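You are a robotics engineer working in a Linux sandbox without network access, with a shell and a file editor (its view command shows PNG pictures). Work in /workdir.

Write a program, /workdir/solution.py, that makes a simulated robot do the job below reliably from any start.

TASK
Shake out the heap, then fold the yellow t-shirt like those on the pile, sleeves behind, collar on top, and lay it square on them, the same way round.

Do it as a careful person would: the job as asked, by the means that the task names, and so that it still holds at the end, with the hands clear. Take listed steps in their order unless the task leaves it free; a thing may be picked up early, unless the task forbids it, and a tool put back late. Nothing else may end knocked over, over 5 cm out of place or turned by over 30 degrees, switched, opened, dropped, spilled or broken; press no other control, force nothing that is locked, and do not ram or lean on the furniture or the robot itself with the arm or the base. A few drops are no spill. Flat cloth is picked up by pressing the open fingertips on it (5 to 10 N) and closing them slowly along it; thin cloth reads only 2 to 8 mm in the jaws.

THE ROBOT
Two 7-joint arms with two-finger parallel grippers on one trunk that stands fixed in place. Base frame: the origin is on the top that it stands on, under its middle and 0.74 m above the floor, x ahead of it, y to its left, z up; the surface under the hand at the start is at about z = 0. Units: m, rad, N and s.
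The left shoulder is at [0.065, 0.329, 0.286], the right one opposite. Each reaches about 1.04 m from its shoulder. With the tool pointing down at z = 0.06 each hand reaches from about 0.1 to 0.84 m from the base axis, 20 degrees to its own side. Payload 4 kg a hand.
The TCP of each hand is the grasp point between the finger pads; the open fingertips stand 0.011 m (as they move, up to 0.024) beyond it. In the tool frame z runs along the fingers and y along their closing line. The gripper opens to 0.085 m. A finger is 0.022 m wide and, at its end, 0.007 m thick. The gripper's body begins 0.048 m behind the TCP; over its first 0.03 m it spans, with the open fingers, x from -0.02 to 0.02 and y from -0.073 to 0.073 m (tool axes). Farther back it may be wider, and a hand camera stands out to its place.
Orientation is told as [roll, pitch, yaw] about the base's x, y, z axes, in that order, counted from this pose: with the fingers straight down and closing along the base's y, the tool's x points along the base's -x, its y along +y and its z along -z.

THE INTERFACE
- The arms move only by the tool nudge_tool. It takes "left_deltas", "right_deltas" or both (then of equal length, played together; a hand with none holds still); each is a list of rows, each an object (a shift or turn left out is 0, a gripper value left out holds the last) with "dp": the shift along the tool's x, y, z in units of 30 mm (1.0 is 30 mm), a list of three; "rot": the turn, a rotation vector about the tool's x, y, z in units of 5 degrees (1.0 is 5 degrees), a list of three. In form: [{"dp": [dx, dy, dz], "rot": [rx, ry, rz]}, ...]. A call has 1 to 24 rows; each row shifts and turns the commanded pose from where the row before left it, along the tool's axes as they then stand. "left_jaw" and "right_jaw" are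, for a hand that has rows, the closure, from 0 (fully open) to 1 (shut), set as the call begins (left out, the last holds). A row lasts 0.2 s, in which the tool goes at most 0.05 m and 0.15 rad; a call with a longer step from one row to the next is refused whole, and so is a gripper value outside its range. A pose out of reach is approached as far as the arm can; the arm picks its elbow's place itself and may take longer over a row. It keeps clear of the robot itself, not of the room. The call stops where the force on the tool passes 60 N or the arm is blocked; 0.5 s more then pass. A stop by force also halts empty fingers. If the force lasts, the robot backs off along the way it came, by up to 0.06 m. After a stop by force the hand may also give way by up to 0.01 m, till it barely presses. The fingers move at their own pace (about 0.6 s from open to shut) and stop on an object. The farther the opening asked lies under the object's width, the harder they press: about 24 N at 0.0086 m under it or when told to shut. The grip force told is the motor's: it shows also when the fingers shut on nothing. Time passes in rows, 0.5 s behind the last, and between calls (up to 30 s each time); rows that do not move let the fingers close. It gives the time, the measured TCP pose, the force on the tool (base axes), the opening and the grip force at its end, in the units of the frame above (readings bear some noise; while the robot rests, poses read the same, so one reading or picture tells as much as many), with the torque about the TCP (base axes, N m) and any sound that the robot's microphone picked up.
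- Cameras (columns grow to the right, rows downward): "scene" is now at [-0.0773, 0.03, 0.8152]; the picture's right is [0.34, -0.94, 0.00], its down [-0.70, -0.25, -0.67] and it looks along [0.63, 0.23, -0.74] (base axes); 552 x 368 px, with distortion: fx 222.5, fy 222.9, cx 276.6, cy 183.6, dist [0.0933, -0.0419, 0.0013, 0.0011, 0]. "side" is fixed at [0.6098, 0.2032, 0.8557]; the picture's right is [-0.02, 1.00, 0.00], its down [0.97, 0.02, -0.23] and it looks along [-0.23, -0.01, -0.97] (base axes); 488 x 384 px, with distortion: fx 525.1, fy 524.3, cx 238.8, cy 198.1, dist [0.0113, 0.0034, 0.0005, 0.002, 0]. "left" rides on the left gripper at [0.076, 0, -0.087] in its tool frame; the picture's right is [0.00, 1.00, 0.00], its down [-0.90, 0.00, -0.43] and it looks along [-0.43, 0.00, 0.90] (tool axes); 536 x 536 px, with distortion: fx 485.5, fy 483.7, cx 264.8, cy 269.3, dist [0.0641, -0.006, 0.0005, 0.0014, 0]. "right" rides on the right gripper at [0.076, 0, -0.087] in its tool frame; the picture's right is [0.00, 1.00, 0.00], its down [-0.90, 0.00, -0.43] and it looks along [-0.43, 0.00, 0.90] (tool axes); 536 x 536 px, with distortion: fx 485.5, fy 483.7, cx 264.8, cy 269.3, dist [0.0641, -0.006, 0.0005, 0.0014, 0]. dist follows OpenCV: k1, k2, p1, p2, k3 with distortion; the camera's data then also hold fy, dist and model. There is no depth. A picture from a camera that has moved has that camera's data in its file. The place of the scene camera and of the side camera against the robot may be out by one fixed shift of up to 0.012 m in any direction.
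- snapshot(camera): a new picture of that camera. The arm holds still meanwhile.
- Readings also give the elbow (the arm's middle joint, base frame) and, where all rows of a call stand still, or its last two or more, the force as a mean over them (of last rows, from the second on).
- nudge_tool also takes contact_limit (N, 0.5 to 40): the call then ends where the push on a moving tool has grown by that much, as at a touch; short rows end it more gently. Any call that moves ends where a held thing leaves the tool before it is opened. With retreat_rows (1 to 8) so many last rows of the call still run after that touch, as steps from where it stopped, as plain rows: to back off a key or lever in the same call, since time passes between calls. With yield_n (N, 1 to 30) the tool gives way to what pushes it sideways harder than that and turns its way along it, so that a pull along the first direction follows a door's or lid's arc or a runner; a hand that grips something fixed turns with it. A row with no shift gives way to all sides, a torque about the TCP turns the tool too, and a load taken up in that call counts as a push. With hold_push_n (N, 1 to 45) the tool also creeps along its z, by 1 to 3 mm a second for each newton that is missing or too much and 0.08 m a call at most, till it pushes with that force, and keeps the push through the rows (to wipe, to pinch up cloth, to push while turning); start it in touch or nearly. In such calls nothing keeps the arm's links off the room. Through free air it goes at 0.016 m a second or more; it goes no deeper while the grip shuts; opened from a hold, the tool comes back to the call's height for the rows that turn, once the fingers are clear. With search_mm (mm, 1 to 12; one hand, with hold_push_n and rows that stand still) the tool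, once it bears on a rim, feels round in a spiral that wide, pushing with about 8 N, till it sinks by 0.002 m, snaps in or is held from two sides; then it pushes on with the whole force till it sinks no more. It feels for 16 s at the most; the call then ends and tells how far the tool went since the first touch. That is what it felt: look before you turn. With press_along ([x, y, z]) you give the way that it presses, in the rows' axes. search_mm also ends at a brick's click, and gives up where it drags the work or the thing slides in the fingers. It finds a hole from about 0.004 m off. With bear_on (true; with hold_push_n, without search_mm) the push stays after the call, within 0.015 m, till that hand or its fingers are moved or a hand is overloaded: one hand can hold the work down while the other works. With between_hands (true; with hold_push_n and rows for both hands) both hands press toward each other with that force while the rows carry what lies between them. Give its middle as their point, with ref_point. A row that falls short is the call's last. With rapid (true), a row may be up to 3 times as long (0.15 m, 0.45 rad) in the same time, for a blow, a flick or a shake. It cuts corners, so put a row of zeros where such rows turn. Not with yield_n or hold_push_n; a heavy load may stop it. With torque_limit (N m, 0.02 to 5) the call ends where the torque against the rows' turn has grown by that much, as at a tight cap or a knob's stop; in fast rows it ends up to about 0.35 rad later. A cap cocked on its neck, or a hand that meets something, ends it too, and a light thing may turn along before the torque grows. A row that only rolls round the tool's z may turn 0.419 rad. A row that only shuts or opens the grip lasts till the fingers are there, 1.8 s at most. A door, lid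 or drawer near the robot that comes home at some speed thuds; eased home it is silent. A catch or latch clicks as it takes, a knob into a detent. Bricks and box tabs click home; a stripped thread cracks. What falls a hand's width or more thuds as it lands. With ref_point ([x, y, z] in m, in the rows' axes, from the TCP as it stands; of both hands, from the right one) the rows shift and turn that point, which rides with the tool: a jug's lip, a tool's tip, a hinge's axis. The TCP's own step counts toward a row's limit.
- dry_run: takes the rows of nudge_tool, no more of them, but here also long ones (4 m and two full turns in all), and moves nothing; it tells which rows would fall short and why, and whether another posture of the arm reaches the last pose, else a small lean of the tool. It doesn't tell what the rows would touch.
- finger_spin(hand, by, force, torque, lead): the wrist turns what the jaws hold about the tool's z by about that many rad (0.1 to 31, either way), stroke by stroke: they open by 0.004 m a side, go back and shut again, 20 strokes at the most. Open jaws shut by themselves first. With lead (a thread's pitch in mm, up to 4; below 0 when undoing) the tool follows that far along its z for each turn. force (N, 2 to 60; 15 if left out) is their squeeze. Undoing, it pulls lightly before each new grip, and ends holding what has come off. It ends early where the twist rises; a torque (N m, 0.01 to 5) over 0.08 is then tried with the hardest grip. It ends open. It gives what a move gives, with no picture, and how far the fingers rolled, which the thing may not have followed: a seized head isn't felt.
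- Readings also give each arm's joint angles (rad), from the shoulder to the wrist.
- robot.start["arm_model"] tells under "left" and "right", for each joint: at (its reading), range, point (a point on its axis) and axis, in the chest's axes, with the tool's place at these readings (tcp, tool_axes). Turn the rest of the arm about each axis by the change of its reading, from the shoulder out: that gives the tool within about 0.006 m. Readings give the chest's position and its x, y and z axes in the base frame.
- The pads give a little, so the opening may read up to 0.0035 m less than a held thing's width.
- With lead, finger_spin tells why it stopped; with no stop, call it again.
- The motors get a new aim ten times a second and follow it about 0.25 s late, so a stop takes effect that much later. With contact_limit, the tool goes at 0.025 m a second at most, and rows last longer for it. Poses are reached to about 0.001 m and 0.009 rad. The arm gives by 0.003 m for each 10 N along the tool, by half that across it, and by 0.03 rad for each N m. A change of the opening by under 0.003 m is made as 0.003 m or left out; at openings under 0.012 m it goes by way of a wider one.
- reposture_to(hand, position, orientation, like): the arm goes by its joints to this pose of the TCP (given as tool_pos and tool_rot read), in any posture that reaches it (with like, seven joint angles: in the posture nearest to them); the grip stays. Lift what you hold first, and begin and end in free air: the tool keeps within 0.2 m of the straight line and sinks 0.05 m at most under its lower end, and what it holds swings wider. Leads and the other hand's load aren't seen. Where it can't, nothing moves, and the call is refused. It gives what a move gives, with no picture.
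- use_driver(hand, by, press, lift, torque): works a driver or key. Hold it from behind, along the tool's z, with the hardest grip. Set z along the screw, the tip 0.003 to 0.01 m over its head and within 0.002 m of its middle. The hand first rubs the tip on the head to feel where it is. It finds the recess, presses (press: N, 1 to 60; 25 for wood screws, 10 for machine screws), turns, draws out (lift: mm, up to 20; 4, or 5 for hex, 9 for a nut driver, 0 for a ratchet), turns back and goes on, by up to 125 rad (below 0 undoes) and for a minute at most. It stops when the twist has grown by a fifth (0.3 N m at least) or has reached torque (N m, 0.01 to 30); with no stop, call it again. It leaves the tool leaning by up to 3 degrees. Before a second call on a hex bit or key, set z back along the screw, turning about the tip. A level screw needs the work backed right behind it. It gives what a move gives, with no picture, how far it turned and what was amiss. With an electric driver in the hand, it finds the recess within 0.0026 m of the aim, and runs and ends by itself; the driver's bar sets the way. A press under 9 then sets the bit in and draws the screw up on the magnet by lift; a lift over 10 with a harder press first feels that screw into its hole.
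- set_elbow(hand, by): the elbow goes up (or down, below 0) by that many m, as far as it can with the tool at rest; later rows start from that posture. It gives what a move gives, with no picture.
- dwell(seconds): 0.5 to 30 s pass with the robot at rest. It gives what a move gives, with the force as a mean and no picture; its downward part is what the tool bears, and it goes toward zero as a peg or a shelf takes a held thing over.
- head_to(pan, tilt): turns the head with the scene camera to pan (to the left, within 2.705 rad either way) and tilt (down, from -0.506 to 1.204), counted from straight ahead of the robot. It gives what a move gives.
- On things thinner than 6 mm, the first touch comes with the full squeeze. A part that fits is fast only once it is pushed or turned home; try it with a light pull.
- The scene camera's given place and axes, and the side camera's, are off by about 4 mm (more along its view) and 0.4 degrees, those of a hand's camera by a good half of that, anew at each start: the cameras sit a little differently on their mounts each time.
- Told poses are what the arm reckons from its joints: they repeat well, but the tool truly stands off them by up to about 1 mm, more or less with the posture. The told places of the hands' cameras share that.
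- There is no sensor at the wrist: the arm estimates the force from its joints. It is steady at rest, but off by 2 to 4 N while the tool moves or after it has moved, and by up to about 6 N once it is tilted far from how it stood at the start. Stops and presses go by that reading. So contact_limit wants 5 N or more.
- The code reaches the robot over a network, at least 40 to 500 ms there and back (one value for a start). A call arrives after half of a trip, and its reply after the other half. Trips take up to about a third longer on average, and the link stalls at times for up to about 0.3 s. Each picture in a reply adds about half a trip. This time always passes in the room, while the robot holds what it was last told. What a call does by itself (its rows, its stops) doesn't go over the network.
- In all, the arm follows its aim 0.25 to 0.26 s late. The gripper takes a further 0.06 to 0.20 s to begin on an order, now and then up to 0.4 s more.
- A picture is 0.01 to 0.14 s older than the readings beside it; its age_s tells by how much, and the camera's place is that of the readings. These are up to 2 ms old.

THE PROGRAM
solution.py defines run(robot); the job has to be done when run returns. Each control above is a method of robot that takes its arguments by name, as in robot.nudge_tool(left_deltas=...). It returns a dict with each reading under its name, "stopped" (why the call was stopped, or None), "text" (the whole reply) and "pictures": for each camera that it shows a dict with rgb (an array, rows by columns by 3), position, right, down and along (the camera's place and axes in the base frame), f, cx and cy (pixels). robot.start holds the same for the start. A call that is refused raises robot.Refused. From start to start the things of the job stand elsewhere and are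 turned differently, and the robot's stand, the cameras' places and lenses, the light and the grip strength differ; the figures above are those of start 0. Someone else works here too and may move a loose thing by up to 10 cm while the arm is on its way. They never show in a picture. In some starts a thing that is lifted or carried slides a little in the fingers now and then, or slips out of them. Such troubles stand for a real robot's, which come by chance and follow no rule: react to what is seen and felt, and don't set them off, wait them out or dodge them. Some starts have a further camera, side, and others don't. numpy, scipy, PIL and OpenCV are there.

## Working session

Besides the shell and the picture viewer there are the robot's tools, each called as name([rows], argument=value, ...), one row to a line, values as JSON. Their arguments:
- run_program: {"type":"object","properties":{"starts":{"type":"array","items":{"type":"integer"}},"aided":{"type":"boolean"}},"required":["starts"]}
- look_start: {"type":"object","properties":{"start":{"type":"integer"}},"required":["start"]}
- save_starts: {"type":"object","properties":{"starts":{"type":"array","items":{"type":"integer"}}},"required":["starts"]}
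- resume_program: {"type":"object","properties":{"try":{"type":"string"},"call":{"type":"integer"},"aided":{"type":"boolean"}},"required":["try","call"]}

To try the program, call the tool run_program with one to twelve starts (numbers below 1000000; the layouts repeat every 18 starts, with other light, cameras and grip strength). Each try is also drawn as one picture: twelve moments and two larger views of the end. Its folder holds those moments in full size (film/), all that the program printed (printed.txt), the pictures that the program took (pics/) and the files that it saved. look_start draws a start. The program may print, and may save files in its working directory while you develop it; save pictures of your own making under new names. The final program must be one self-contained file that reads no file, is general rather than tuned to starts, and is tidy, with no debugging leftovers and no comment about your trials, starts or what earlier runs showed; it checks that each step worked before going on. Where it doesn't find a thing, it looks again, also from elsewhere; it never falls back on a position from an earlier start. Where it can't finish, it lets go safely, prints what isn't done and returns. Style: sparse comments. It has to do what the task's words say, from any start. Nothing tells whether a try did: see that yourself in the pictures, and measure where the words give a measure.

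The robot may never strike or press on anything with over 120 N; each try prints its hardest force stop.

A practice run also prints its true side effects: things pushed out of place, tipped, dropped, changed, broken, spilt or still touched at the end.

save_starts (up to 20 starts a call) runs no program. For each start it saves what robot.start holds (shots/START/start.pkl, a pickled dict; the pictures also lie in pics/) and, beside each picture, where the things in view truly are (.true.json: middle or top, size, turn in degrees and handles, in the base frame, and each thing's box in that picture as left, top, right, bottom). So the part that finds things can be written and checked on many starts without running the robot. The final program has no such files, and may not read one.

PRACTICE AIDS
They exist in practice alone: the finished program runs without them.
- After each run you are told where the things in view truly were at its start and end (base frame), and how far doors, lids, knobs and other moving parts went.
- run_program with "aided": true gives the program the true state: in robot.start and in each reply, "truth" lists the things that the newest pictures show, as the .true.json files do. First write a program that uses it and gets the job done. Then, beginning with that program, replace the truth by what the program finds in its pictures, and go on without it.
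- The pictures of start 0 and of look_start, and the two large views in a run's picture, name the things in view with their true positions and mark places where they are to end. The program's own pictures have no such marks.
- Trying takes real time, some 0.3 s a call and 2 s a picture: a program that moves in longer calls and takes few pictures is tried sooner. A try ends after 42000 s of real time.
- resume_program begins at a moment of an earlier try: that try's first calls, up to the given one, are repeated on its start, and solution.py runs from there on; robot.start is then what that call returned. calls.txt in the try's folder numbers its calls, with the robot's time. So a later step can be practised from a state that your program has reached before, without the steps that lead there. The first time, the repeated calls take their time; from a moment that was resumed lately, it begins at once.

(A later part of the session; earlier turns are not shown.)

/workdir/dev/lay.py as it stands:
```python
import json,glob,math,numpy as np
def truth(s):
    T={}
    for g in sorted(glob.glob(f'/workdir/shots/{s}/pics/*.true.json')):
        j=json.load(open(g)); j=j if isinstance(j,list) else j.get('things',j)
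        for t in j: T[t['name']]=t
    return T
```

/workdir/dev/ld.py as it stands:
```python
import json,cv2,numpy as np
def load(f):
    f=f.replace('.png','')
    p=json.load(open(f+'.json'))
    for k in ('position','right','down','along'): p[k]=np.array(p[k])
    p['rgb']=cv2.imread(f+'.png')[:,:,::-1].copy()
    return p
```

```bash
cd /workdir/dev; cat seq.py hm.py lg.py; PX=220 python3 seq.py 009 216 217 218 219 220 221
```

```text
# python3 seq.py RUN starts... : one row of top views per start
from vl import *
def looks(run):
    vs=[v for v in views(run) if v.camera in HANDS and 'look' in v.tag]
    return [vs[i:i+2] for i in range(0,len(vs)-1,2)]
def middle(L,z):
    m=blob(vote(L,yellow,z)[0]>0.5); return GRID[m].mean(0) if m.any() else vec(0.4,0)
if __name__=='__main__':
    rows=[]; first=int(os.environ.get('FIRST',3)); px=int(os.environ.get('PX',200))
    for S in sys.argv[2:]:
        Ls=looks(f'../runs/{sys.argv[1]}_start{S}')[first:]; row=[]
        for i,L in enumerate(Ls):
            c=middle(L,0.005); A=area(vote(L,yellow,0.005)[0]>0.5); half=0.3 if A>0.1 else 0.26 if A>0.065 else 0.18
            d=Draw(rgbmap(L[-1:] if i==len(Ls)-1 else L,0.06 if i==len(Ls)-1 else 0.005),c,half,(px+.5)*CELL/2/half); d.text(f'{S} #{L[0].n}'); row.append(d.im[:px,:px])
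        rows.append(row)
    n=max(map(len,rows)); sheet([im for r in rows for im in r+[r[0]*0]*(n-len(r))],n)
# stereo height map of the last look: python3 hm.py RUN starts...
from seq import *
def sweep(L,c,u,half,zs,res=0.001):
    n=int(2*half/res); a=half-(np.arange(n)+.5)*res
    XY=c+a[:,None,None]*u+a[None,:,None]*perp(u); sc=[]; cols=[]
    G=[]
    for v in L:
        g=np.log(v.picture['rgb'].astype(np.float32).sum(2)+10); G.append(cv2.GaussianBlur(g,(0,0),0.8)-cv2.GaussianBlur(g,(0,0),5))
    for z in zs:
        P=[project(v.picture,np.dstack([XY,np.full((n,n),z)]))[0].astype(np.float32) for v in L]
        A,B=[cv2.remap(g,p,None,cv2.INTER_LINEAR) for g,p in zip(G,P)]; A=np.clip(A,-.04,.04); B=np.clip(B,-.04,.04)
        f=lambda x:cv2.GaussianBlur(x,(0,0),4)
        C=[cv2.remap(np.ascontiguousarray(v.picture['rgb']),p,None,cv2.INTER_LINEAR).astype(np.float32) for v,p in zip(L,P)]
        ch=[x/(x.sum(2,keepdims=True)+1) for x in C]
        sc.append(f(A*B)/np.sqrt(f(A*A)*f(B*B)+1e-12)-f(np.minimum(np.abs(ch[0]-ch[1]).sum(2),0.3))*2); cols.append(((C[0]+C[1])/2).astype(np.uint8))
    sc=np.array(sc); cost=1-sc; tot=0
    for ax in (1,2):
        for rev in (1,-1):
            X=np.moveaxis(cost,ax,0)[::rev].copy()
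            for i in range(1,n):
                p=X[i-1]; m=p.min(0); q=np.minimum(p,m+4.0); q[1:]=np.minimum(q[1:],p[:-1]+0.5); q[:-1]=np.minimum(q[:-1],p[1:]+0.5); X[i]+=q-m
            tot=tot+np.moveaxis(X[::rev],0,ax)
    k=tot.argmin(0); return zs[k],np.take_along_axis(np.array(cols),k[None,...,None],0)[0],XY
if __name__=='__main__':
    ims=[];hs=[]
    for S in sys.argv[2:]:
        b=lay.truth(int(S)%18)['folded blue t-shirt']; c=np.array(b['centre'][:2]); u=heading(math.radians(b['yaw']+90))
        L=looks(f'../runs/{sys.argv[1]}_start{S}')[-1]; Z,col,XY=sweep(L,c,u,0.16,np.arange(0.0,0.115,0.0015))
        hsv=cv2.split(cv2.cvtColor(col.astype(np.float32)/255,cv2.COLOR_RGB2HSV)); m=blob(opened(yellow(*hsv),0.004))
        p=XY[m]-c; a,t=p@u,p@perp(u); zz=Z[m&~grown(~m,0.02)]-0.052
        print(S,'edges vs pile (mm, + sticks out): collar %.0f fold %.0f left %.0f right %.0f'%(a.max()*1e3-114.5,-a.min()*1e3-114.5,t.max()*1e3-94.5,-t.min()*1e3-94.5),'fill %.2f'%(m.sum()*1e-6/np.ptp(a)/np.ptp(t)),'thick p5/50/95',(np.percentile(zz,[5,50,95])*1e3).round())
        h=cv2.applyColorMap(np.uint8(np.clip((Z-0.05)/0.05,0,1)*255),cv2.COLORMAP_TURBO); h[~m]=0; im=col[...,::-1].copy()
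        for x in (im,h): cv2.rectangle(x,(160-94,160-114),(160+94,160+114),(255,255,255),1)
        cv2.putText(im,S,(3,15),0,0.5,(0,0,0),2); ims+=[im,h] if os.environ.get('H') else [im]
    sheet(ims,4)
import sys,re,json,numpy as np
def calls(run):
    out=[]
    for line in open(run+'/log.txt'):
        m=re.match(r'(\d+) \[(.*?)\|(\d+)\] (\w+) (\S*) (\d+)(.*)',line)
        if m: out.append(dict(n=int(m[1]),t=float(m[2]),real=int(m[3]),kind=m[4],who=m[5],rows=int(m[6]),extra=m[7].strip()))
        m=re.match(r'\s+([lr]) (\[.*?\]) (\[.*?\]) F(\[.*?\]) w(\S+) q(\[.*?\])',line)
        if m: out[-1][m[1]]=dict(p=np.array(json.loads(m[2])),o=json.loads(m[3]),F=json.loads(m[4]),w=float(m[5]),q=np.array(json.loads(m[6])))
    return out
if __name__=='__main__':
    t=0; a,b=(int(sys.argv[2]),int(sys.argv[3])) if len(sys.argv)>2 else (0,999)
    for c in calls('../runs/'+sys.argv[1]):
        if a<=c['n']<=b: print(c['n'],'%.1f'%(c['t']-t),c['kind'][:1],'/'.join(c['who'].split('/')[-2:])[-16:],c['rows'],*[f"|{' '.join('%d'%round(x*1000) for x in c[h]['p'])} {' '.join(map(str,c[h]['o']))} F{c[h]['F'][2]:.0f} w{c[h]['w']*1000:.1f} q{' '.join('%.1f'%x for x in c[h]['q'])}" for h in 'lr'],c['extra'][:90])
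        t=c['t']Traceback (most recent call last):
  File "/workdir/dev/seq.py", line 16, in <module>
    n=max(map(len,rows)); sheet([im for r in rows for im in r+[r[0]*0]*(n-len(r))],n)
                                                               ~^^^
IndexError: list index out of range
```

```bash
cd /workdir/dev; PX=220 python3 seq.py 009 216 218 219 221 222 225
```

```text
(no output)
```

View /workdir/dev/v/a.png

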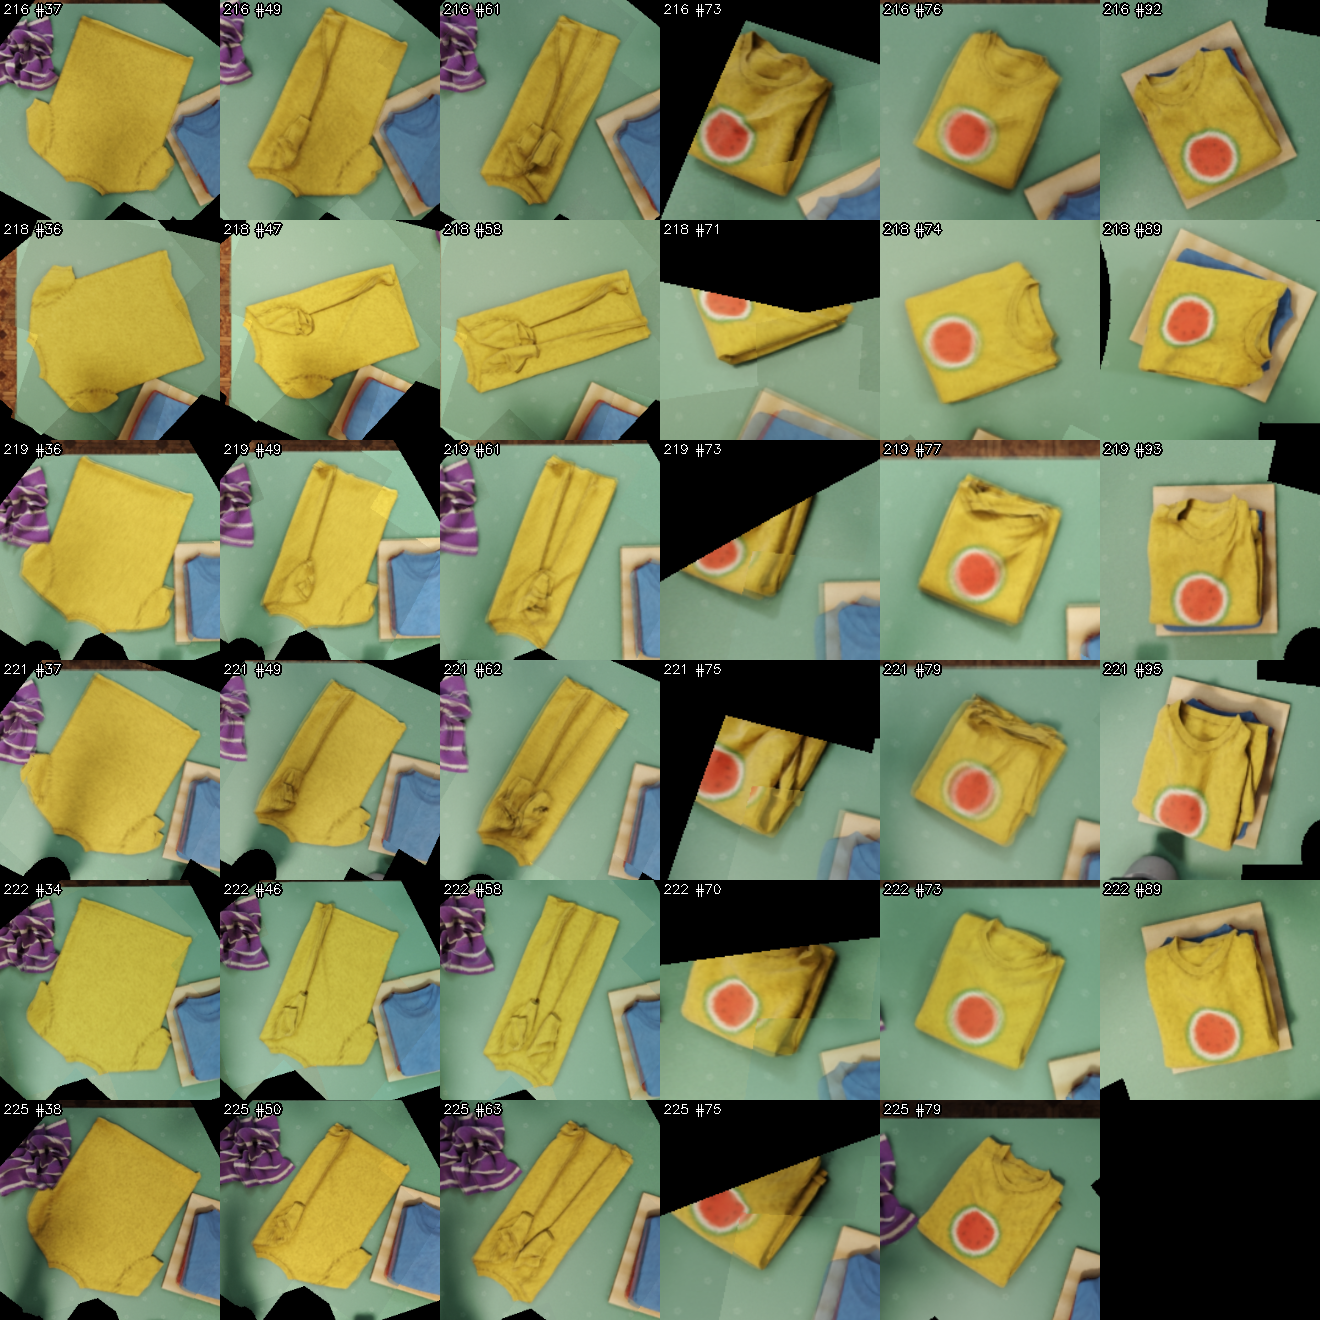

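```bash
cd /workdir/dev; FIRST=2 PX=200 python3 seq.py 009 220 228 230 232
```

```text
(no output)
```

View /workdir/dev/v/a.png

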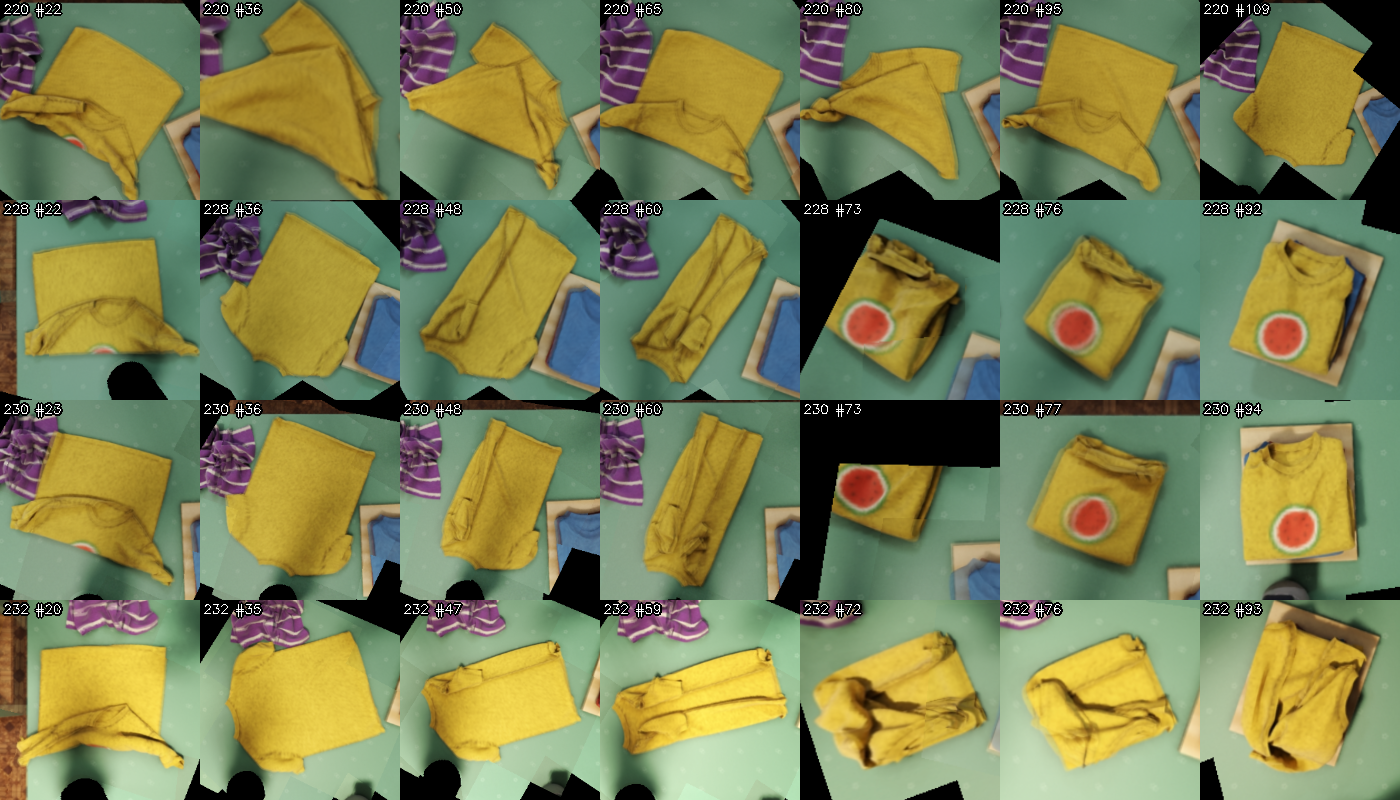

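```bash
cd /workdir/dev; python3 lg.py 009_start217 12 23; echo; python3 lg.py 009_start224 12 23; echo; python3 lg.py 009_start225 80 97
```

```text
12 1.9 n pinch/pinch 5 |543 250 28 152 -2 -4 F1 w34.8 q-0.1 0.8 -0.3 1.7 0.2 0.7 0.2 |440 55 28 -208 2 4 F0 w35.2 q1.1 0.9 0.5 1.6 -0.6 0.8 -0.8 
13 1.6 n pinch/pinch 5 |535 234 25 152 -2 -4 F4 w36.1 q-0.0 0.8 -0.3 1.7 0.2 0.7 0.1 |448 69 24 -208 2 4 F7 w36.3 q1.1 0.9 0.5 1.5 -0.6 0.8 -0.8 
14 6.1 n pinch/pinch 4 |535 232 28 152 -2 -4 F11 w3.3 q-0.1 0.8 -0.3 1.7 0.2 0.7 0.1 |450 72 26 -208 3 5 F5 w2.9 q1.1 0.9 0.5 1.6 -0.6 0.8 -0.8 
15 4.3 n lay/lay 15 |519 531 378 150 0 0 F0 w2.9 q-0.6 0.5 -0.3 1.0 0.1 1.7 0.8 |320 183 380 -210 0 7 F0 w2.9 q1.3 0.6 0.6 0.8 -0.4 1.7 -1.4 
16 1.8 n lay/lay 6 |520 531 378 150 0 0 F-1 w2.9 q-0.6 0.5 -0.3 1.0 0.1 1.6 0.8 |319 183 379 -210 0 7 F-1 w2.9 q1.3 0.6 0.7 0.8 -0.5 1.7 -1.4 
17 4.2 n lay/lay 17 |364 623 31 150 18 -14 F0 w2.9 q-1.4 0.8 -0.6 1.9 0.0 0.5 1.5 |176 275 32 -210 -9 -7 F2 w2.9 q1.5 1.2 0.5 0.9 -0.6 1.4 -1.6 
18 2.2 n lay/let_go 7 |335 640 35 150 18 -14 F-1 w29.9 q-1.5 0.8 -0.6 1.9 0.0 0.6 1.6 |154 286 36 -210 -9 -7 F-0 w29.9 q1.5 1.2 0.5 0.8 -0.6 1.4 -1.6 right hand out of reach, approached as far as the arm can: row 5 (row 5: the arm would mee
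19 1.5 n lay/let_go 2 |333 642 66 150 18 -14 F-1 w29.9 q-1.5 0.8 -0.6 1.9 0.0 0.7 1.6 |152 287 38 -210 -9 -7 F0 w29.9 q1.5 1.2 0.5 0.8 -0.6 1.4 -1.6 right hand out of reach, approached as far as the arm can: row 1 (row 1: the arm would mee
20 0.8 n lay/let_go 2 |330 644 82 150 18 -14 F-0 w29.9 q-1.6 0.7 -0.6 1.9 0.0 0.7 1.6 |152 287 39 -210 -9 -7 F0 w29.9 q1.5 1.2 0.5 0.8 -0.6 1.4 -1.6 right hand out of reach, approached as far as the arm can: row 1 (row 1: the arm would mee
21 0.8 n lay/let_go 2 |329 644 89 150 18 -15 F-0 w29.9 q-1.6 0.7 -0.6 1.9 0.0 0.7 1.6 |152 287 39 -210 -9 -7 F1 w29.9 q1.5 1.2 0.5 0.8 -0.6 1.4 -1.6 right hand out of reach, approached as far as the arm can: row 1 (row 1: the arm would mee
22 0.7 n lay/let_go 2 |328 644 92 149 18 -14 F-1 w29.9 q-1.6 0.7 -0.6 1.9 0.0 0.7 1.6 |152 287 39 -210 -9 -7 F1 w29.9 q1.5 1.2 0.5 0.8 -0.6 1.4 -1.6 right hand out of reach, approached as far as the arm can: row 1 (row 1: the arm would mee

12 1.9 n pinch/pinch 5 |526 68 27 200 1 -4 F3 w35.6 q0.5 0.8 0.1 1.6 -0.2 0.7 -0.7 |589 -109 25 -141 -2 3 F4 w36.0 q0.3 0.9 -0.1 1.3 -0.0 0.9 0.3 
13 3.0 n pinch/pinch 4 |526 66 30 200 2 -5 F7 w2.8 q0.5 0.8 0.1 1.6 -0.2 0.7 -0.7 |587 -106 26 -141 -3 4 F7 w3.2 q0.3 0.9 -0.1 1.3 -0.0 0.9 0.3 
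14 4.3 n lay/lay 13 |530 199 378 175 0 0 F-1 w2.8 q0.3 0.4 0.1 1.1 -0.0 1.6 -0.1 |488 -197 375 -166 0 0 F-1 w2.8 q0.3 0.3 0.0 1.2 -0.0 1.6 -0.0 
15 3.4 n lay/lay 12 |534 92 379 101 0 -7 F-1 w2.8 q0.3 0.5 -0.2 1.0 -0.0 1.6 0.9 |135 25 376 -240 0 -7 F0 w2.8 q1.7 0.2 0.5 1.4 -0.1 1.6 -2.3 
16 2.8 n lay/lay 6 |534 92 378 101 0 -7 F-0 w2.8 q0.3 0.5 -0.2 1.0 -0.0 1.6 0.9 |137 25 376 -240 0 -7 F-0 w2.8 q1.7 0.2 0.5 1.4 -0.1 1.6 -2.3 
17 4.5 n lay/lay 17 |498 268 31 101 12 -21 F2 w2.8 q-0.5 0.8 -0.6 2.1 -0.0 0.2 1.6 |111 195 27 -240 -9 -8 F5 w2.8 q1.6 0.9 0.3 1.4 -0.5 1.1 -2.1 
18 4.5 n lay/let_go 7 |492 304 67 101 12 -21 F-0 w29.6 q-0.3 0.6 -0.0 2.1 -0.9 0.5 2.4 |105 227 35 -240 -9 -7 F-1 w30.0 q1.6 1.0 0.3 1.2 -0.5 1.2 -2.2 right hand out of reach, approached as far as the arm can: row 6 (row 6: the arm would mee
19 1.1 n lay/let_go 2 |492 306 68 101 12 -21 F0 w29.6 q-0.3 0.6 -0.0 2.1 -0.9 0.5 2.4 |106 228 56 -240 -6 -5 F-1 w30.0 q1.6 0.9 0.4 1.3 -0.4 1.1 -2.2 right hand out of reach, approached as far as the arm can: row 1 (row 1: the arm would mee
20 1.3 n lay/let_go 1 |491 310 98 100 12 -21 F-2 w29.6 q-0.2 0.5 0.0 2.0 -0.8 0.6 2.3 |106 229 56 -240 -6 -5 F-0 w30.0 q1.6 0.9 0.4 1.3 -0.4 1.1 -2.2 right hand out of reach, approached as far as the arm can: row 1 (row 1: the arm would mee
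21 1.2 n lay/let_go 1 |491 309 97 101 12 -21 F-1 w29.6 q-0.2 0.5 0.0 2.1 -0.8 0.6 2.3 |106 229 56 -240 -6 -5 F-0 w30.0 q1.6 0.9 0.4 1.3 -0.4 1.1 -2.2 right hand out of reach, approached as far as the arm can: row 1 (row 1: the arm would mee
22 1.2 n lay/let_go 1 |491 310 98 101 12 -21 F-1 w29.6 q-0.2 0.5 0.0 2.0 -0.8 0.6 2.3 |106 229 56 -240 -6 -5 F-0 w30.0 q1.6 0.9 0.4 1.3 -0.4 1.1 -2.2 right hand out of reach, approached as far as the arm can: row 1 (row 1: the arm would mee

81 5.6 n pinch/travel 8 |623 30 108 228 -7 7 F1 w48.1 q0.7 1.2 0.7 0.6 -0.6 1.6 -1.1 |552 -83 111 -295 -7 9 F0 w48.1 q0.9 1.0 1.1 1.4 -1.0 1.4 -1.7 
84 3.1 n pinch/pinch 4 |623 30 31 228 -7 7 F1 w48.1 q0.7 1.2 0.7 0.7 -0.6 1.5 -1.1 |552 -84 32 -295 -7 9 F1 w48.3 q0.8 1.1 1.0 1.4 -1.1 1.3 -1.7 
85 1.8 n pinch/pinch 5 |606 48 26 228 -7 7 F6 w48.3 q0.7 1.2 0.7 0.9 -0.6 1.4 -1.1 |534 -76 31 -295 -6 9 F1 w48.1 q0.9 1.1 1.0 1.5 -1.1 1.3 -1.7 the left forearm leant on something, up to 24 N
86 3.5 n pinch/pinch 4 |607 49 30 228 -7 7 F10 w4.3 q0.7 1.2 0.7 0.9 -0.6 1.4 -1.1 |533 -75 31 -295 -6 9 F2 w3.5 q0.9 1.1 1.0 1.5 -1.1 1.2 -1.7 the left forearm leant on something, up to 25 N
87 6.1 n mpt/carry_packet 22 |194 -90 284 250 0 -7 F0 w4.3 q1.9 0.3 0.9 1.7 -0.3 1.2 -2.1 |179 -221 281 -273 -20 -14 F1 w3.5 q2.2 0.2 1.8 2.0 -0.1 1.6 -1.9 the left forearm leant on something, up to 43 N hardest press of base, trunk or arm so far
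91 5.5 n mpt/carry_packet 13 |372 -138 90 250 -26 9 F0 w4.3 q1.0 1.2 0.6 0.8 -0.7 1.8 -1.8 |350 -272 86 -273 -33 8 F2 w3.5 q0.6 0.9 0.9 1.8 -0.7 1.4 -0.9 hardest press of base, trunk or arm so far: 36 N
92 2.1 n ry_packet/let_go 7 |391 -143 132 250 -23 8 F-0 w40.0 q1.0 1.1 0.6 0.7 -0.7 1.8 -1.9 |372 -279 143 -273 -33 8 F0 w40.5 q0.6 0.8 1.0 1.7 -0.6 1.6 -1.0 left hand out of reach, approached as far as the arm can: row 6 (row 6: the arm would meet
93 1.1 n ry_packet/let_go 2 |393 -143 142 250 -22 7 F1 w40.0 q1.0 1.1 0.7 0.7 -0.7 1.8 -1.9 |376 -281 159 -273 -33 8 F0 w40.5 q0.6 0.8 1.0 1.7 -0.6 1.6 -1.0 left hand out of reach, approached as far as the arm can: row 1 (row 1: the arm would meet
94 1.2 n ry_packet/let_go 1 |395 -143 149 250 -20 7 F1 w40.5 q1.0 1.1 0.7 0.7 -0.7 1.8 -1.9 |380 -283 177 -273 -33 9 F1 w40.5 q0.6 0.8 1.0 1.6 -0.5 1.7 -1.0 left hand out of reach, approached as far as the arm can: row 1 (row 1: the arm would meet
95 1.2 n ry_packet/let_go 1 |395 -143 153 250 -20 6 F-1 w40.5 q1.1 1.1 0.7 0.7 -0.7 1.8 -1.9 |382 -284 176 -273 -34 8 F1 w40.5 q0.6 0.8 1.0 1.6 -0.5 1.7 -1.0 left hand out of reach, approached as far as the arm can: row 1 (row 1: the arm would meet
96 1.0 n ry_packet/let_go 1 |395 -143 153 250 -20 6 F-1 w40.5 q1.1 1.1 0.7 0.7 -0.7 1.8 -1.9 |380 -283 175 -273 -33 8 F2 w40.5 q0.6 0.8 1.0 1.7 -0.5 1.7 -1.0 left hand out of reach, approached as far as the arm can: row 1 (row 1: the arm would meet
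```

```bash
cd /workdir/runs; grep -hE "out of reach|leant|stopped|STOP|slid|left the tool|REFUSED|thud" 009_start*/log.txt | wc -l; for s in 216 217 218 219 220 221 222 224 225 228 230 232; do echo "== $s"; grep -E "^[0-9]+ \[" 009_start$s/log.txt | awk 'NF>5' | cut -c1-330 | grep -vE "^[0-9]+ \S+ \S+ \S+ [0-9]+ hardest press of base, trunk or arm so far: [0-9]+ N$" | head -8; done
```

```text
22
== 216
== 217
18 [37.6|1617] nudge spread/shake_out/lay/lay/let_go 7 right hand out of reach, approached as far as the arm can: row 5 (row 5: the arm would meet the robot's body; short by 0.008 m and 0.0 rad)
19 [39.1|1627] nudge spread/shake_out/lay/lay/let_go 2 right hand out of reach, approached as far as the arm can: row 1 (row 1: the arm would meet the robot's body; short by 0.032 m and 0.0 rad)
20 [39.9|1631] nudge spread/shake_out/lay/lay/let_go 2 right hand out of reach, approached as far as the arm can: row 1 (row 1: the arm would meet the robot's body; short by 0.029 m and 0.0 rad)
21 [40.7|1633] nudge spread/shake_out/lay/lay/let_go 2 right hand out of reach, approached as far as the arm can: row 1 (row 1: the arm would meet the robot's body; short by 0.03 m and 0.0 rad)
22 [41.4|1636] nudge spread/shake_out/lay/lay/let_go 2 right hand out of reach, approached as far as the arm can: row 1 (row 1: the arm would meet the robot's body; short by 0.03 m and 0.0 rad)
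== 218
== 219
== 220
== 221
== 222
== 224
18 [44.6|1684] nudge spread/shake_out/lay/lay/let_go 7 right hand out of reach, approached as far as the arm can: row 6 (row 6: the arm would meet the robot's body; short by 0.028 m and 0.087 rad)
19 [45.7|1692] nudge spread/shake_out/lay/lay/let_go 2 right hand out of reach, approached as far as the arm can: row 1 (row 1: the arm would meet the robot's body; short by 0.011 m and 0.035 rad)
20 [47.0|1696] nudge spread/shake_out/lay/lay/let_go 1 right hand out of reach, approached as far as the arm can: row 1 (row 1: the arm would meet the robot's body; short by 0.041 m and 0.14 rad)
21 [48.2|1699] nudge spread/shake_out/lay/lay/let_go 1 right hand out of reach, approached as far as the arm can: row 1 (row 1: the arm would meet the robot's body; short by 0.041 m and 0.14 rad)
22 [49.4|1703] nudge spread/shake_out/lay/lay/let_go 1 right hand out of reach, approached as far as the arm can: row 1 (row 1: the arm would meet the robot's body; short by 0.041 m and 0.14 rad)
== 225
85 [203.9|4366] nudge stack/attempt/carry_packet/pinch/pinch 5 the left forearm leant on something, up to 24 N
86 [207.4|4506] nudge stack/attempt/carry_packet/pinch/pinch 4 the left forearm leant on something, up to 25 N
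87 [213.5|4737] nudge stack/attempt/carry_packet 22 the left forearm leant on something, up to 43 N hardest press of base, trunk or arm so far: 36 N
92 [221.1|5130] nudge stack/attempt/carry_packet/let_go 7 left hand out of reach, approached as far as the arm can: row 6 (row 6: the arm would meet the other arm; short by 0.011 m and 0.035 rad) hardest press of base, trunk or arm so far: 36 N
93 [222.2|5132] nudge stack/attempt/carry_packet/let_go 2 left hand out of reach, approached as far as the arm can: row 1 (row 1: the arm would meet the other arm; short by 0.012 m and 0.035 rad) hardest press of base, trunk or arm so far: 36 N
94 [223.4|5135] nudge stack/attempt/carry_packet/let_go 1 left hand out of reach, approached as far as the arm can: row 1 (row 1: the arm would meet the other arm; short by 0.026 m and 0.087 rad) hardest press of base, trunk or arm so far: 36 N
95 [224.6|5138] nudge stack/attempt/carry_packet/let_go 1 left hand out of reach, approached as far as the arm can: row 1 (row 1: the arm would meet the other arm; short by 0.021 m and 0.07 rad) hardest press of base, trunk or arm so far: 36 N
96 [225.6|5141] nudge stack/attempt/carry_packet/let_go 1 left hand out of reach, approached as far as the arm can: row 1 (row 1: the arm would meet the other arm; short by 0.022 m and 0.07 rad) hardest press of base, trunk or arm so far: 36 N
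== 228
== 230
== 232
67 [141.8|3776] nudge fold/attempt/fold_across/fold_over 18 stopped in row 3 (left hand): the held thing left the tool; the commanded pose is now the measured one
```

```bash
cd /workdir/dev; python3 lg.py 009_start232 58 72;  echo; python3 lg.py 009_start218 76 88; cat kin.py | head -80
```

```text
58 3.7 r look/unwind 0 |419 309 478 153 9 -27 F-0 w85.3 q-0.8 0.1 -0.4 1.4 -0.5 1.7 0.7 |372 100 469 -120 6 27 F2 w84.9 q0.8 0.2 0.0 1.2 -0.3 1.3 0.3 
61 7.3 n pinch/travel 6 |349 370 108 214 -5 -11 F-0 w34.7 q-1.0 0.6 -1.0 2.2 0.5 0.8 -0.8 |213 340 111 -163 7 -4 F-0 w35.7 q1.4 1.2 0.2 0.5 -0.0 1.5 -1.1 
64 2.5 n pinch/pinch 4 |349 370 30 214 -5 -11 F-0 w34.7 q-0.8 0.8 -0.8 2.2 0.7 0.6 -1.0 |213 340 31 -163 7 -4 F1 w35.7 q1.4 1.2 0.2 0.6 -0.0 1.4 -1.1 
65 1.5 n pinch/pinch 5 |358 357 27 214 -5 -11 F6 w35.7 q-0.8 0.8 -0.7 2.2 0.7 0.5 -1.0 |218 324 26 -163 7 -4 F6 w36.0 q1.4 1.2 0.2 0.7 -0.0 1.3 -1.1 
66 6.2 n pinch/pinch 4 |359 355 27 214 -5 -11 F6 w6.8 q-0.8 0.8 -0.8 2.2 0.7 0.5 -1.0 |219 324 28 -163 7 -4 F9 w3.7 q1.4 1.2 0.2 0.7 -0.0 1.3 -1.1 
67 1.3 n across/fold_over 18 |363 335 97 214 -1 -13 F-0 w0.0 q-0.9 0.6 -1.0 2.2 0.5 0.6 -1.0 |226 294 99 -163 7 7 F2 w3.1 q1.4 0.9 0.1 1.2 -0.0 0.9 -1.0 stopped in row 3 (left hand): the held thing left the tool; the commanded pose is now the 
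68 3.9 n across/fold_over 16 |465 0 39 214 -17 26 F1 w0.0 q0.6 1.3 -0.6 0.8 0.6 1.8 -1.6 |331 -49 41 -163 -3 26 F3 w3.1 q0.0 0.7 -0.6 2.3 -0.7 0.1 0.5 
69 2.2 n fold_over/let_go 7 |473 -26 122 214 -13 21 F0 w30.1 q0.6 1.1 -0.6 0.8 0.6 1.8 -1.6 |339 -76 123 -163 -3 26 F2 w30.4 q0.0 0.4 -0.4 2.2 -0.6 0.5 0.4 
70 3.2 n look/travel 8 |365 -47 384 83 -3 -47 F-1 w85.3 q-0.4 1.0 -1.9 1.8 0.8 0.9 0.2 |389 -444 401 -169 18 32 F-1 w85.3 q-0.8 0.1 0.0 1.6 -0.6 1.6 1.1 
71 6.0 r look/unwind 0 |366 -48 386 83 -3 -47 F-2 w85.3 q-0.2 0.2 -0.7 1.8 -0.8 1.0 1.5 |389 -444 401 -169 18 32 F-1 w85.3 q-0.8 0.1 0.0 1.6 -0.6 1.6 1.1 

76 6.1 n pinch/travel 13 |691 -7 109 182 10 10 F0 w48.4 q0.7 1.2 0.3 0.6 -0.1 1.4 -0.6 |560 -49 111 2 20 11 F1 w48.4 q0.1 0.7 -0.6 1.8 0.9 0.5 1.9 
79 2.5 n pinch/pinch 4 |691 -7 32 182 10 10 F2 w48.4 q0.7 1.2 0.3 0.6 -0.1 1.2 -0.6 |559 -49 32 2 20 11 F3 w48.4 q0.3 0.8 -0.4 1.8 1.1 0.3 1.7 
80 1.7 n pinch/pinch 5 |691 16 30 182 10 10 F5 w48.4 q0.7 1.2 0.3 0.8 -0.1 1.1 -0.6 |559 -24 30 2 20 11 F3 w48.4 q0.3 0.8 -0.4 1.8 1.1 0.3 1.6 
81 2.8 n pinch/pinch 4 |692 18 32 182 10 10 F6 w6.4 q0.7 1.2 0.3 0.8 -0.1 1.2 -0.6 |560 -23 34 2 20 11 F6 w8.4 q0.3 0.8 -0.4 1.8 1.1 0.3 1.6 
82 5.2 n mpt/carry_packet 18 |408 47 271 140 -7 -7 F1 w4.8 q0.5 0.4 -0.1 1.5 -0.1 1.3 0.2 |282 96 274 -40 6 7 F2 w7.6 q0.7 0.4 -0.5 1.6 0.3 1.1 1.1 
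86 4.1 n mpt/carry_packet 11 |346 -112 91 140 -7 25 F1 w4.8 q1.0 1.1 -0.0 0.9 0.1 1.6 -0.4 |219 -52 95 -40 7 11 F5 w7.6 q0.9 0.3 -0.2 2.4 0.4 0.2 0.9 
87 2.1 n ry_packet/let_go 7 |334 -137 170 139 -6 20 F-1 w39.6 q1.1 0.9 -0.0 0.8 0.1 1.7 -0.4 |208 -78 173 -40 6 11 F1 w39.6 q0.5 0.1 -0.5 2.4 0.0 0.5 1.4 
88 4.0 n look/travel 8 |355 54 466 92 -6 -30 F2 w85.3 q0.1 0.1 -0.2 1.4 -0.5 1.6 1.1 |355 -90 470 -94 -5 30 F3 w84.8 q0.1 0.1 -0.1 1.4 -0.5 1.6 1.2 
import numpy as np, math
def rod(a,t):
    K=np.array([[0,-a[2],a[1]],[a[2],0,-a[0]],[-a[1],a[0],0]])
    return np.eye(3)+math.sin(t)*K+(1-math.cos(t))*K@K
class Arm:
    def __init__(s,m,chest):
        s.at=np.array(m['at']); s.rng=np.array(m['range']); s.pt=np.array(m['point'])+chest
        s.ax=np.array(m['axis']); s.ax/=np.linalg.norm(s.ax,axis=1)[:,None]
        s.tcp=np.array(m['tcp'])+chest; s.R=np.array(m['tool_axes']).T
    def fk(s,q):
        R=np.eye(3);t=np.zeros(3);P=[];A=[]
        for i in range(7):
            P.append(R@s.pt[i]+t);A.append(R@s.ax[i])
            Q=rod(s.ax[i],q[i]-s.at[i]); t=t+R@(s.pt[i]-Q@s.pt[i]); R=R@Q
        return R@s.tcp+t,R@s.R,np.array(P),np.array(A)
```

```bash
cd /workdir/runs; ls 009_start218/pics | tail -14; ls 009_start218/film; cat ../dev/mont.py; cat ../dev/vl.py
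```

```text
099_left.json
099_left.png
100_right.json
100_right.png
106_left.json
106_left.png
107_right.json
107_right.png
108_scene.json
108_scene.png
112_left.json
112_left.png
113_right.json
113_right.png
00_0s.png
01_13s.png
02_35s.png
03_48s.png
04_65s.png
05_83s.png
06_97s.png
07_118s.png
08_137s.png
09_153s.png
10_184s.png
11_203s.png
import sys,glob,cv2,numpy as np,os
# usage: mont.py out cols height files...
out,cols,H=sys.argv[1],int(sys.argv[2]),int(sys.argv[3])
ims=[]
for f in sys.argv[4:]:
    im=cv2.imread(f); im=cv2.resize(im,(int(im.shape[1]*H/im.shape[0]),H),interpolation=cv2.INTER_AREA if H<im.shape[0] else cv2.INTER_CUBIC)
    p=f.split('/'); lab=(p[1] if len(p)>2 else '')+' '+p[-1][:-4]
    cv2.putText(im,lab,(4,14),0,0.45,(0,0,0),3);cv2.putText(im,lab,(4,14),0,0.45,(255,255,255),1); ims.append(im)
rows=[np.hstack(ims[i:i+cols]) for i in range(0,len(ims),cols)]
W=max(r.shape[1] for r in rows)
cv2.imwrite(out,np.vstack([np.pad(r,((0,0),(0,W-r.shape[1]),(0,0))) for r in rows]))
# load the views of a run with the readings from its log
import sys,glob,re,json,os
sys.path.insert(0,'/workdir/dev')
exec(''.join(open(f).read() for f in sorted(glob.glob('/workdir/dev/src/[1-7]*.py'))))
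from ld import load
import lay
def views(run):
    pics=sorted(f for f in glob.glob(run+'/pics/*.png') if not os.path.basename(f).startswith('000_')); out=[]; rd={}; k=0; tag=''
    for line in open(run+'/log.txt'):
        m=re.match(r'\s+([lr]) (\[.*?\]) (\[.*?\])',line)
        if m:
            h={'l':'left','r':'right'}[m[1]]; q=np.r_[json.loads(m[2]),np.radians(json.loads(m[3]))]; R=axes(q)
            rd=dict(rd); rd[h+'_tool_pos']=q[:3]; rd[h+'_tool_rot']=Rotation.from_matrix(R@DOWN).as_euler('xyz'); rd[h+'_elbow']=posture(h,q,R)[0]
        m=re.match(r'(\d+) snap (\w+)',line)
        if m and k<len(pics):
            v=View(m[2],load(pics[k]),rd); v.n=int(m[1]); v.file=pics[k]; v.tag=tag; out.append(v); k+=1
        m=re.match(r'\d+ \[.*?\] \w+ (\S*)',line)
        if m: tag=m[1]
    return out
def rgbmap(vs,z=0.003):
    acc=np.zeros(GRID.shape[:2]+(3,),np.float32); w=np.zeros(GRID.shape[:2],np.float32)
    for v in vs:
        H,S,V_,seen=v.on(z); k=seen*(1 if v.camera in HANDS else 0.01); acc+=cv2.cvtColor(np.dstack([H,S,V_]),cv2.COLOR_HSV2BGR)*k[...,None]; w+=k
    return (acc/np.maximum(w,1e-6)[...,None]*255).astype(np.uint8)
class Draw:
    def __init__(s,im,c,half,scale):
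        s.c=np.array(c[:2]); s.half=half; s.k=scale/CELL; n=int(2*half*s.k)
        X,Y=np.meshgrid(s.c[0]+half-np.arange(n)/s.k,s.c[1]+half-np.arange(n)/s.k,indexing='ij')
        s.im=cv2.remap(im,((Y-CORNER[1])/CELL).astype(np.float32),((X-CORNER[0])/CELL).astype(np.float32),cv2.INTER_LINEAR)
    def px(s,p): p=np.array(p)[...,:2]; return np.int32(np.round((s.c+s.half-p)*s.k))[...,::-1].copy()
    def line(s,p,col,closed=True): cv2.polylines(s.im,[s.px(p)],closed,col,1)
    def dot(s,p,col,r=3): cv2.circle(s.im,tuple(int(a) for a in s.px(p)),r,col,-1)
    def text(s,t,row=0): cv2.putText(s.im,t,(3,13+14*row),0,0.42,(0,0,0),3); cv2.putText(s.im,t,(3,13+14*row),0,0.42,(255,255,255),1)
def sheet(ims,cols,out='/workdir/dev/v/a.png'):
    ims=[d.im if isinstance(d,Draw) else d for d in ims]
    while len(ims)%cols: ims.append(ims[0]*0)
    cv2.imwrite(out,np.vstack([np.hstack(ims[i:i+cols]) for i in range(0,len(ims),cols)]))
```

```bash
cd /workdir/dev; python3 mont.py v/a.png 4 340 ../runs/009_start218/pics/{099_left,100_right,106_left,107_right,108_scene}.png ../runs/009_start218/film/{10_184s,11_203s}.png ../runs/009_start218/pics/112_left.png
```

```text
(no output)
```

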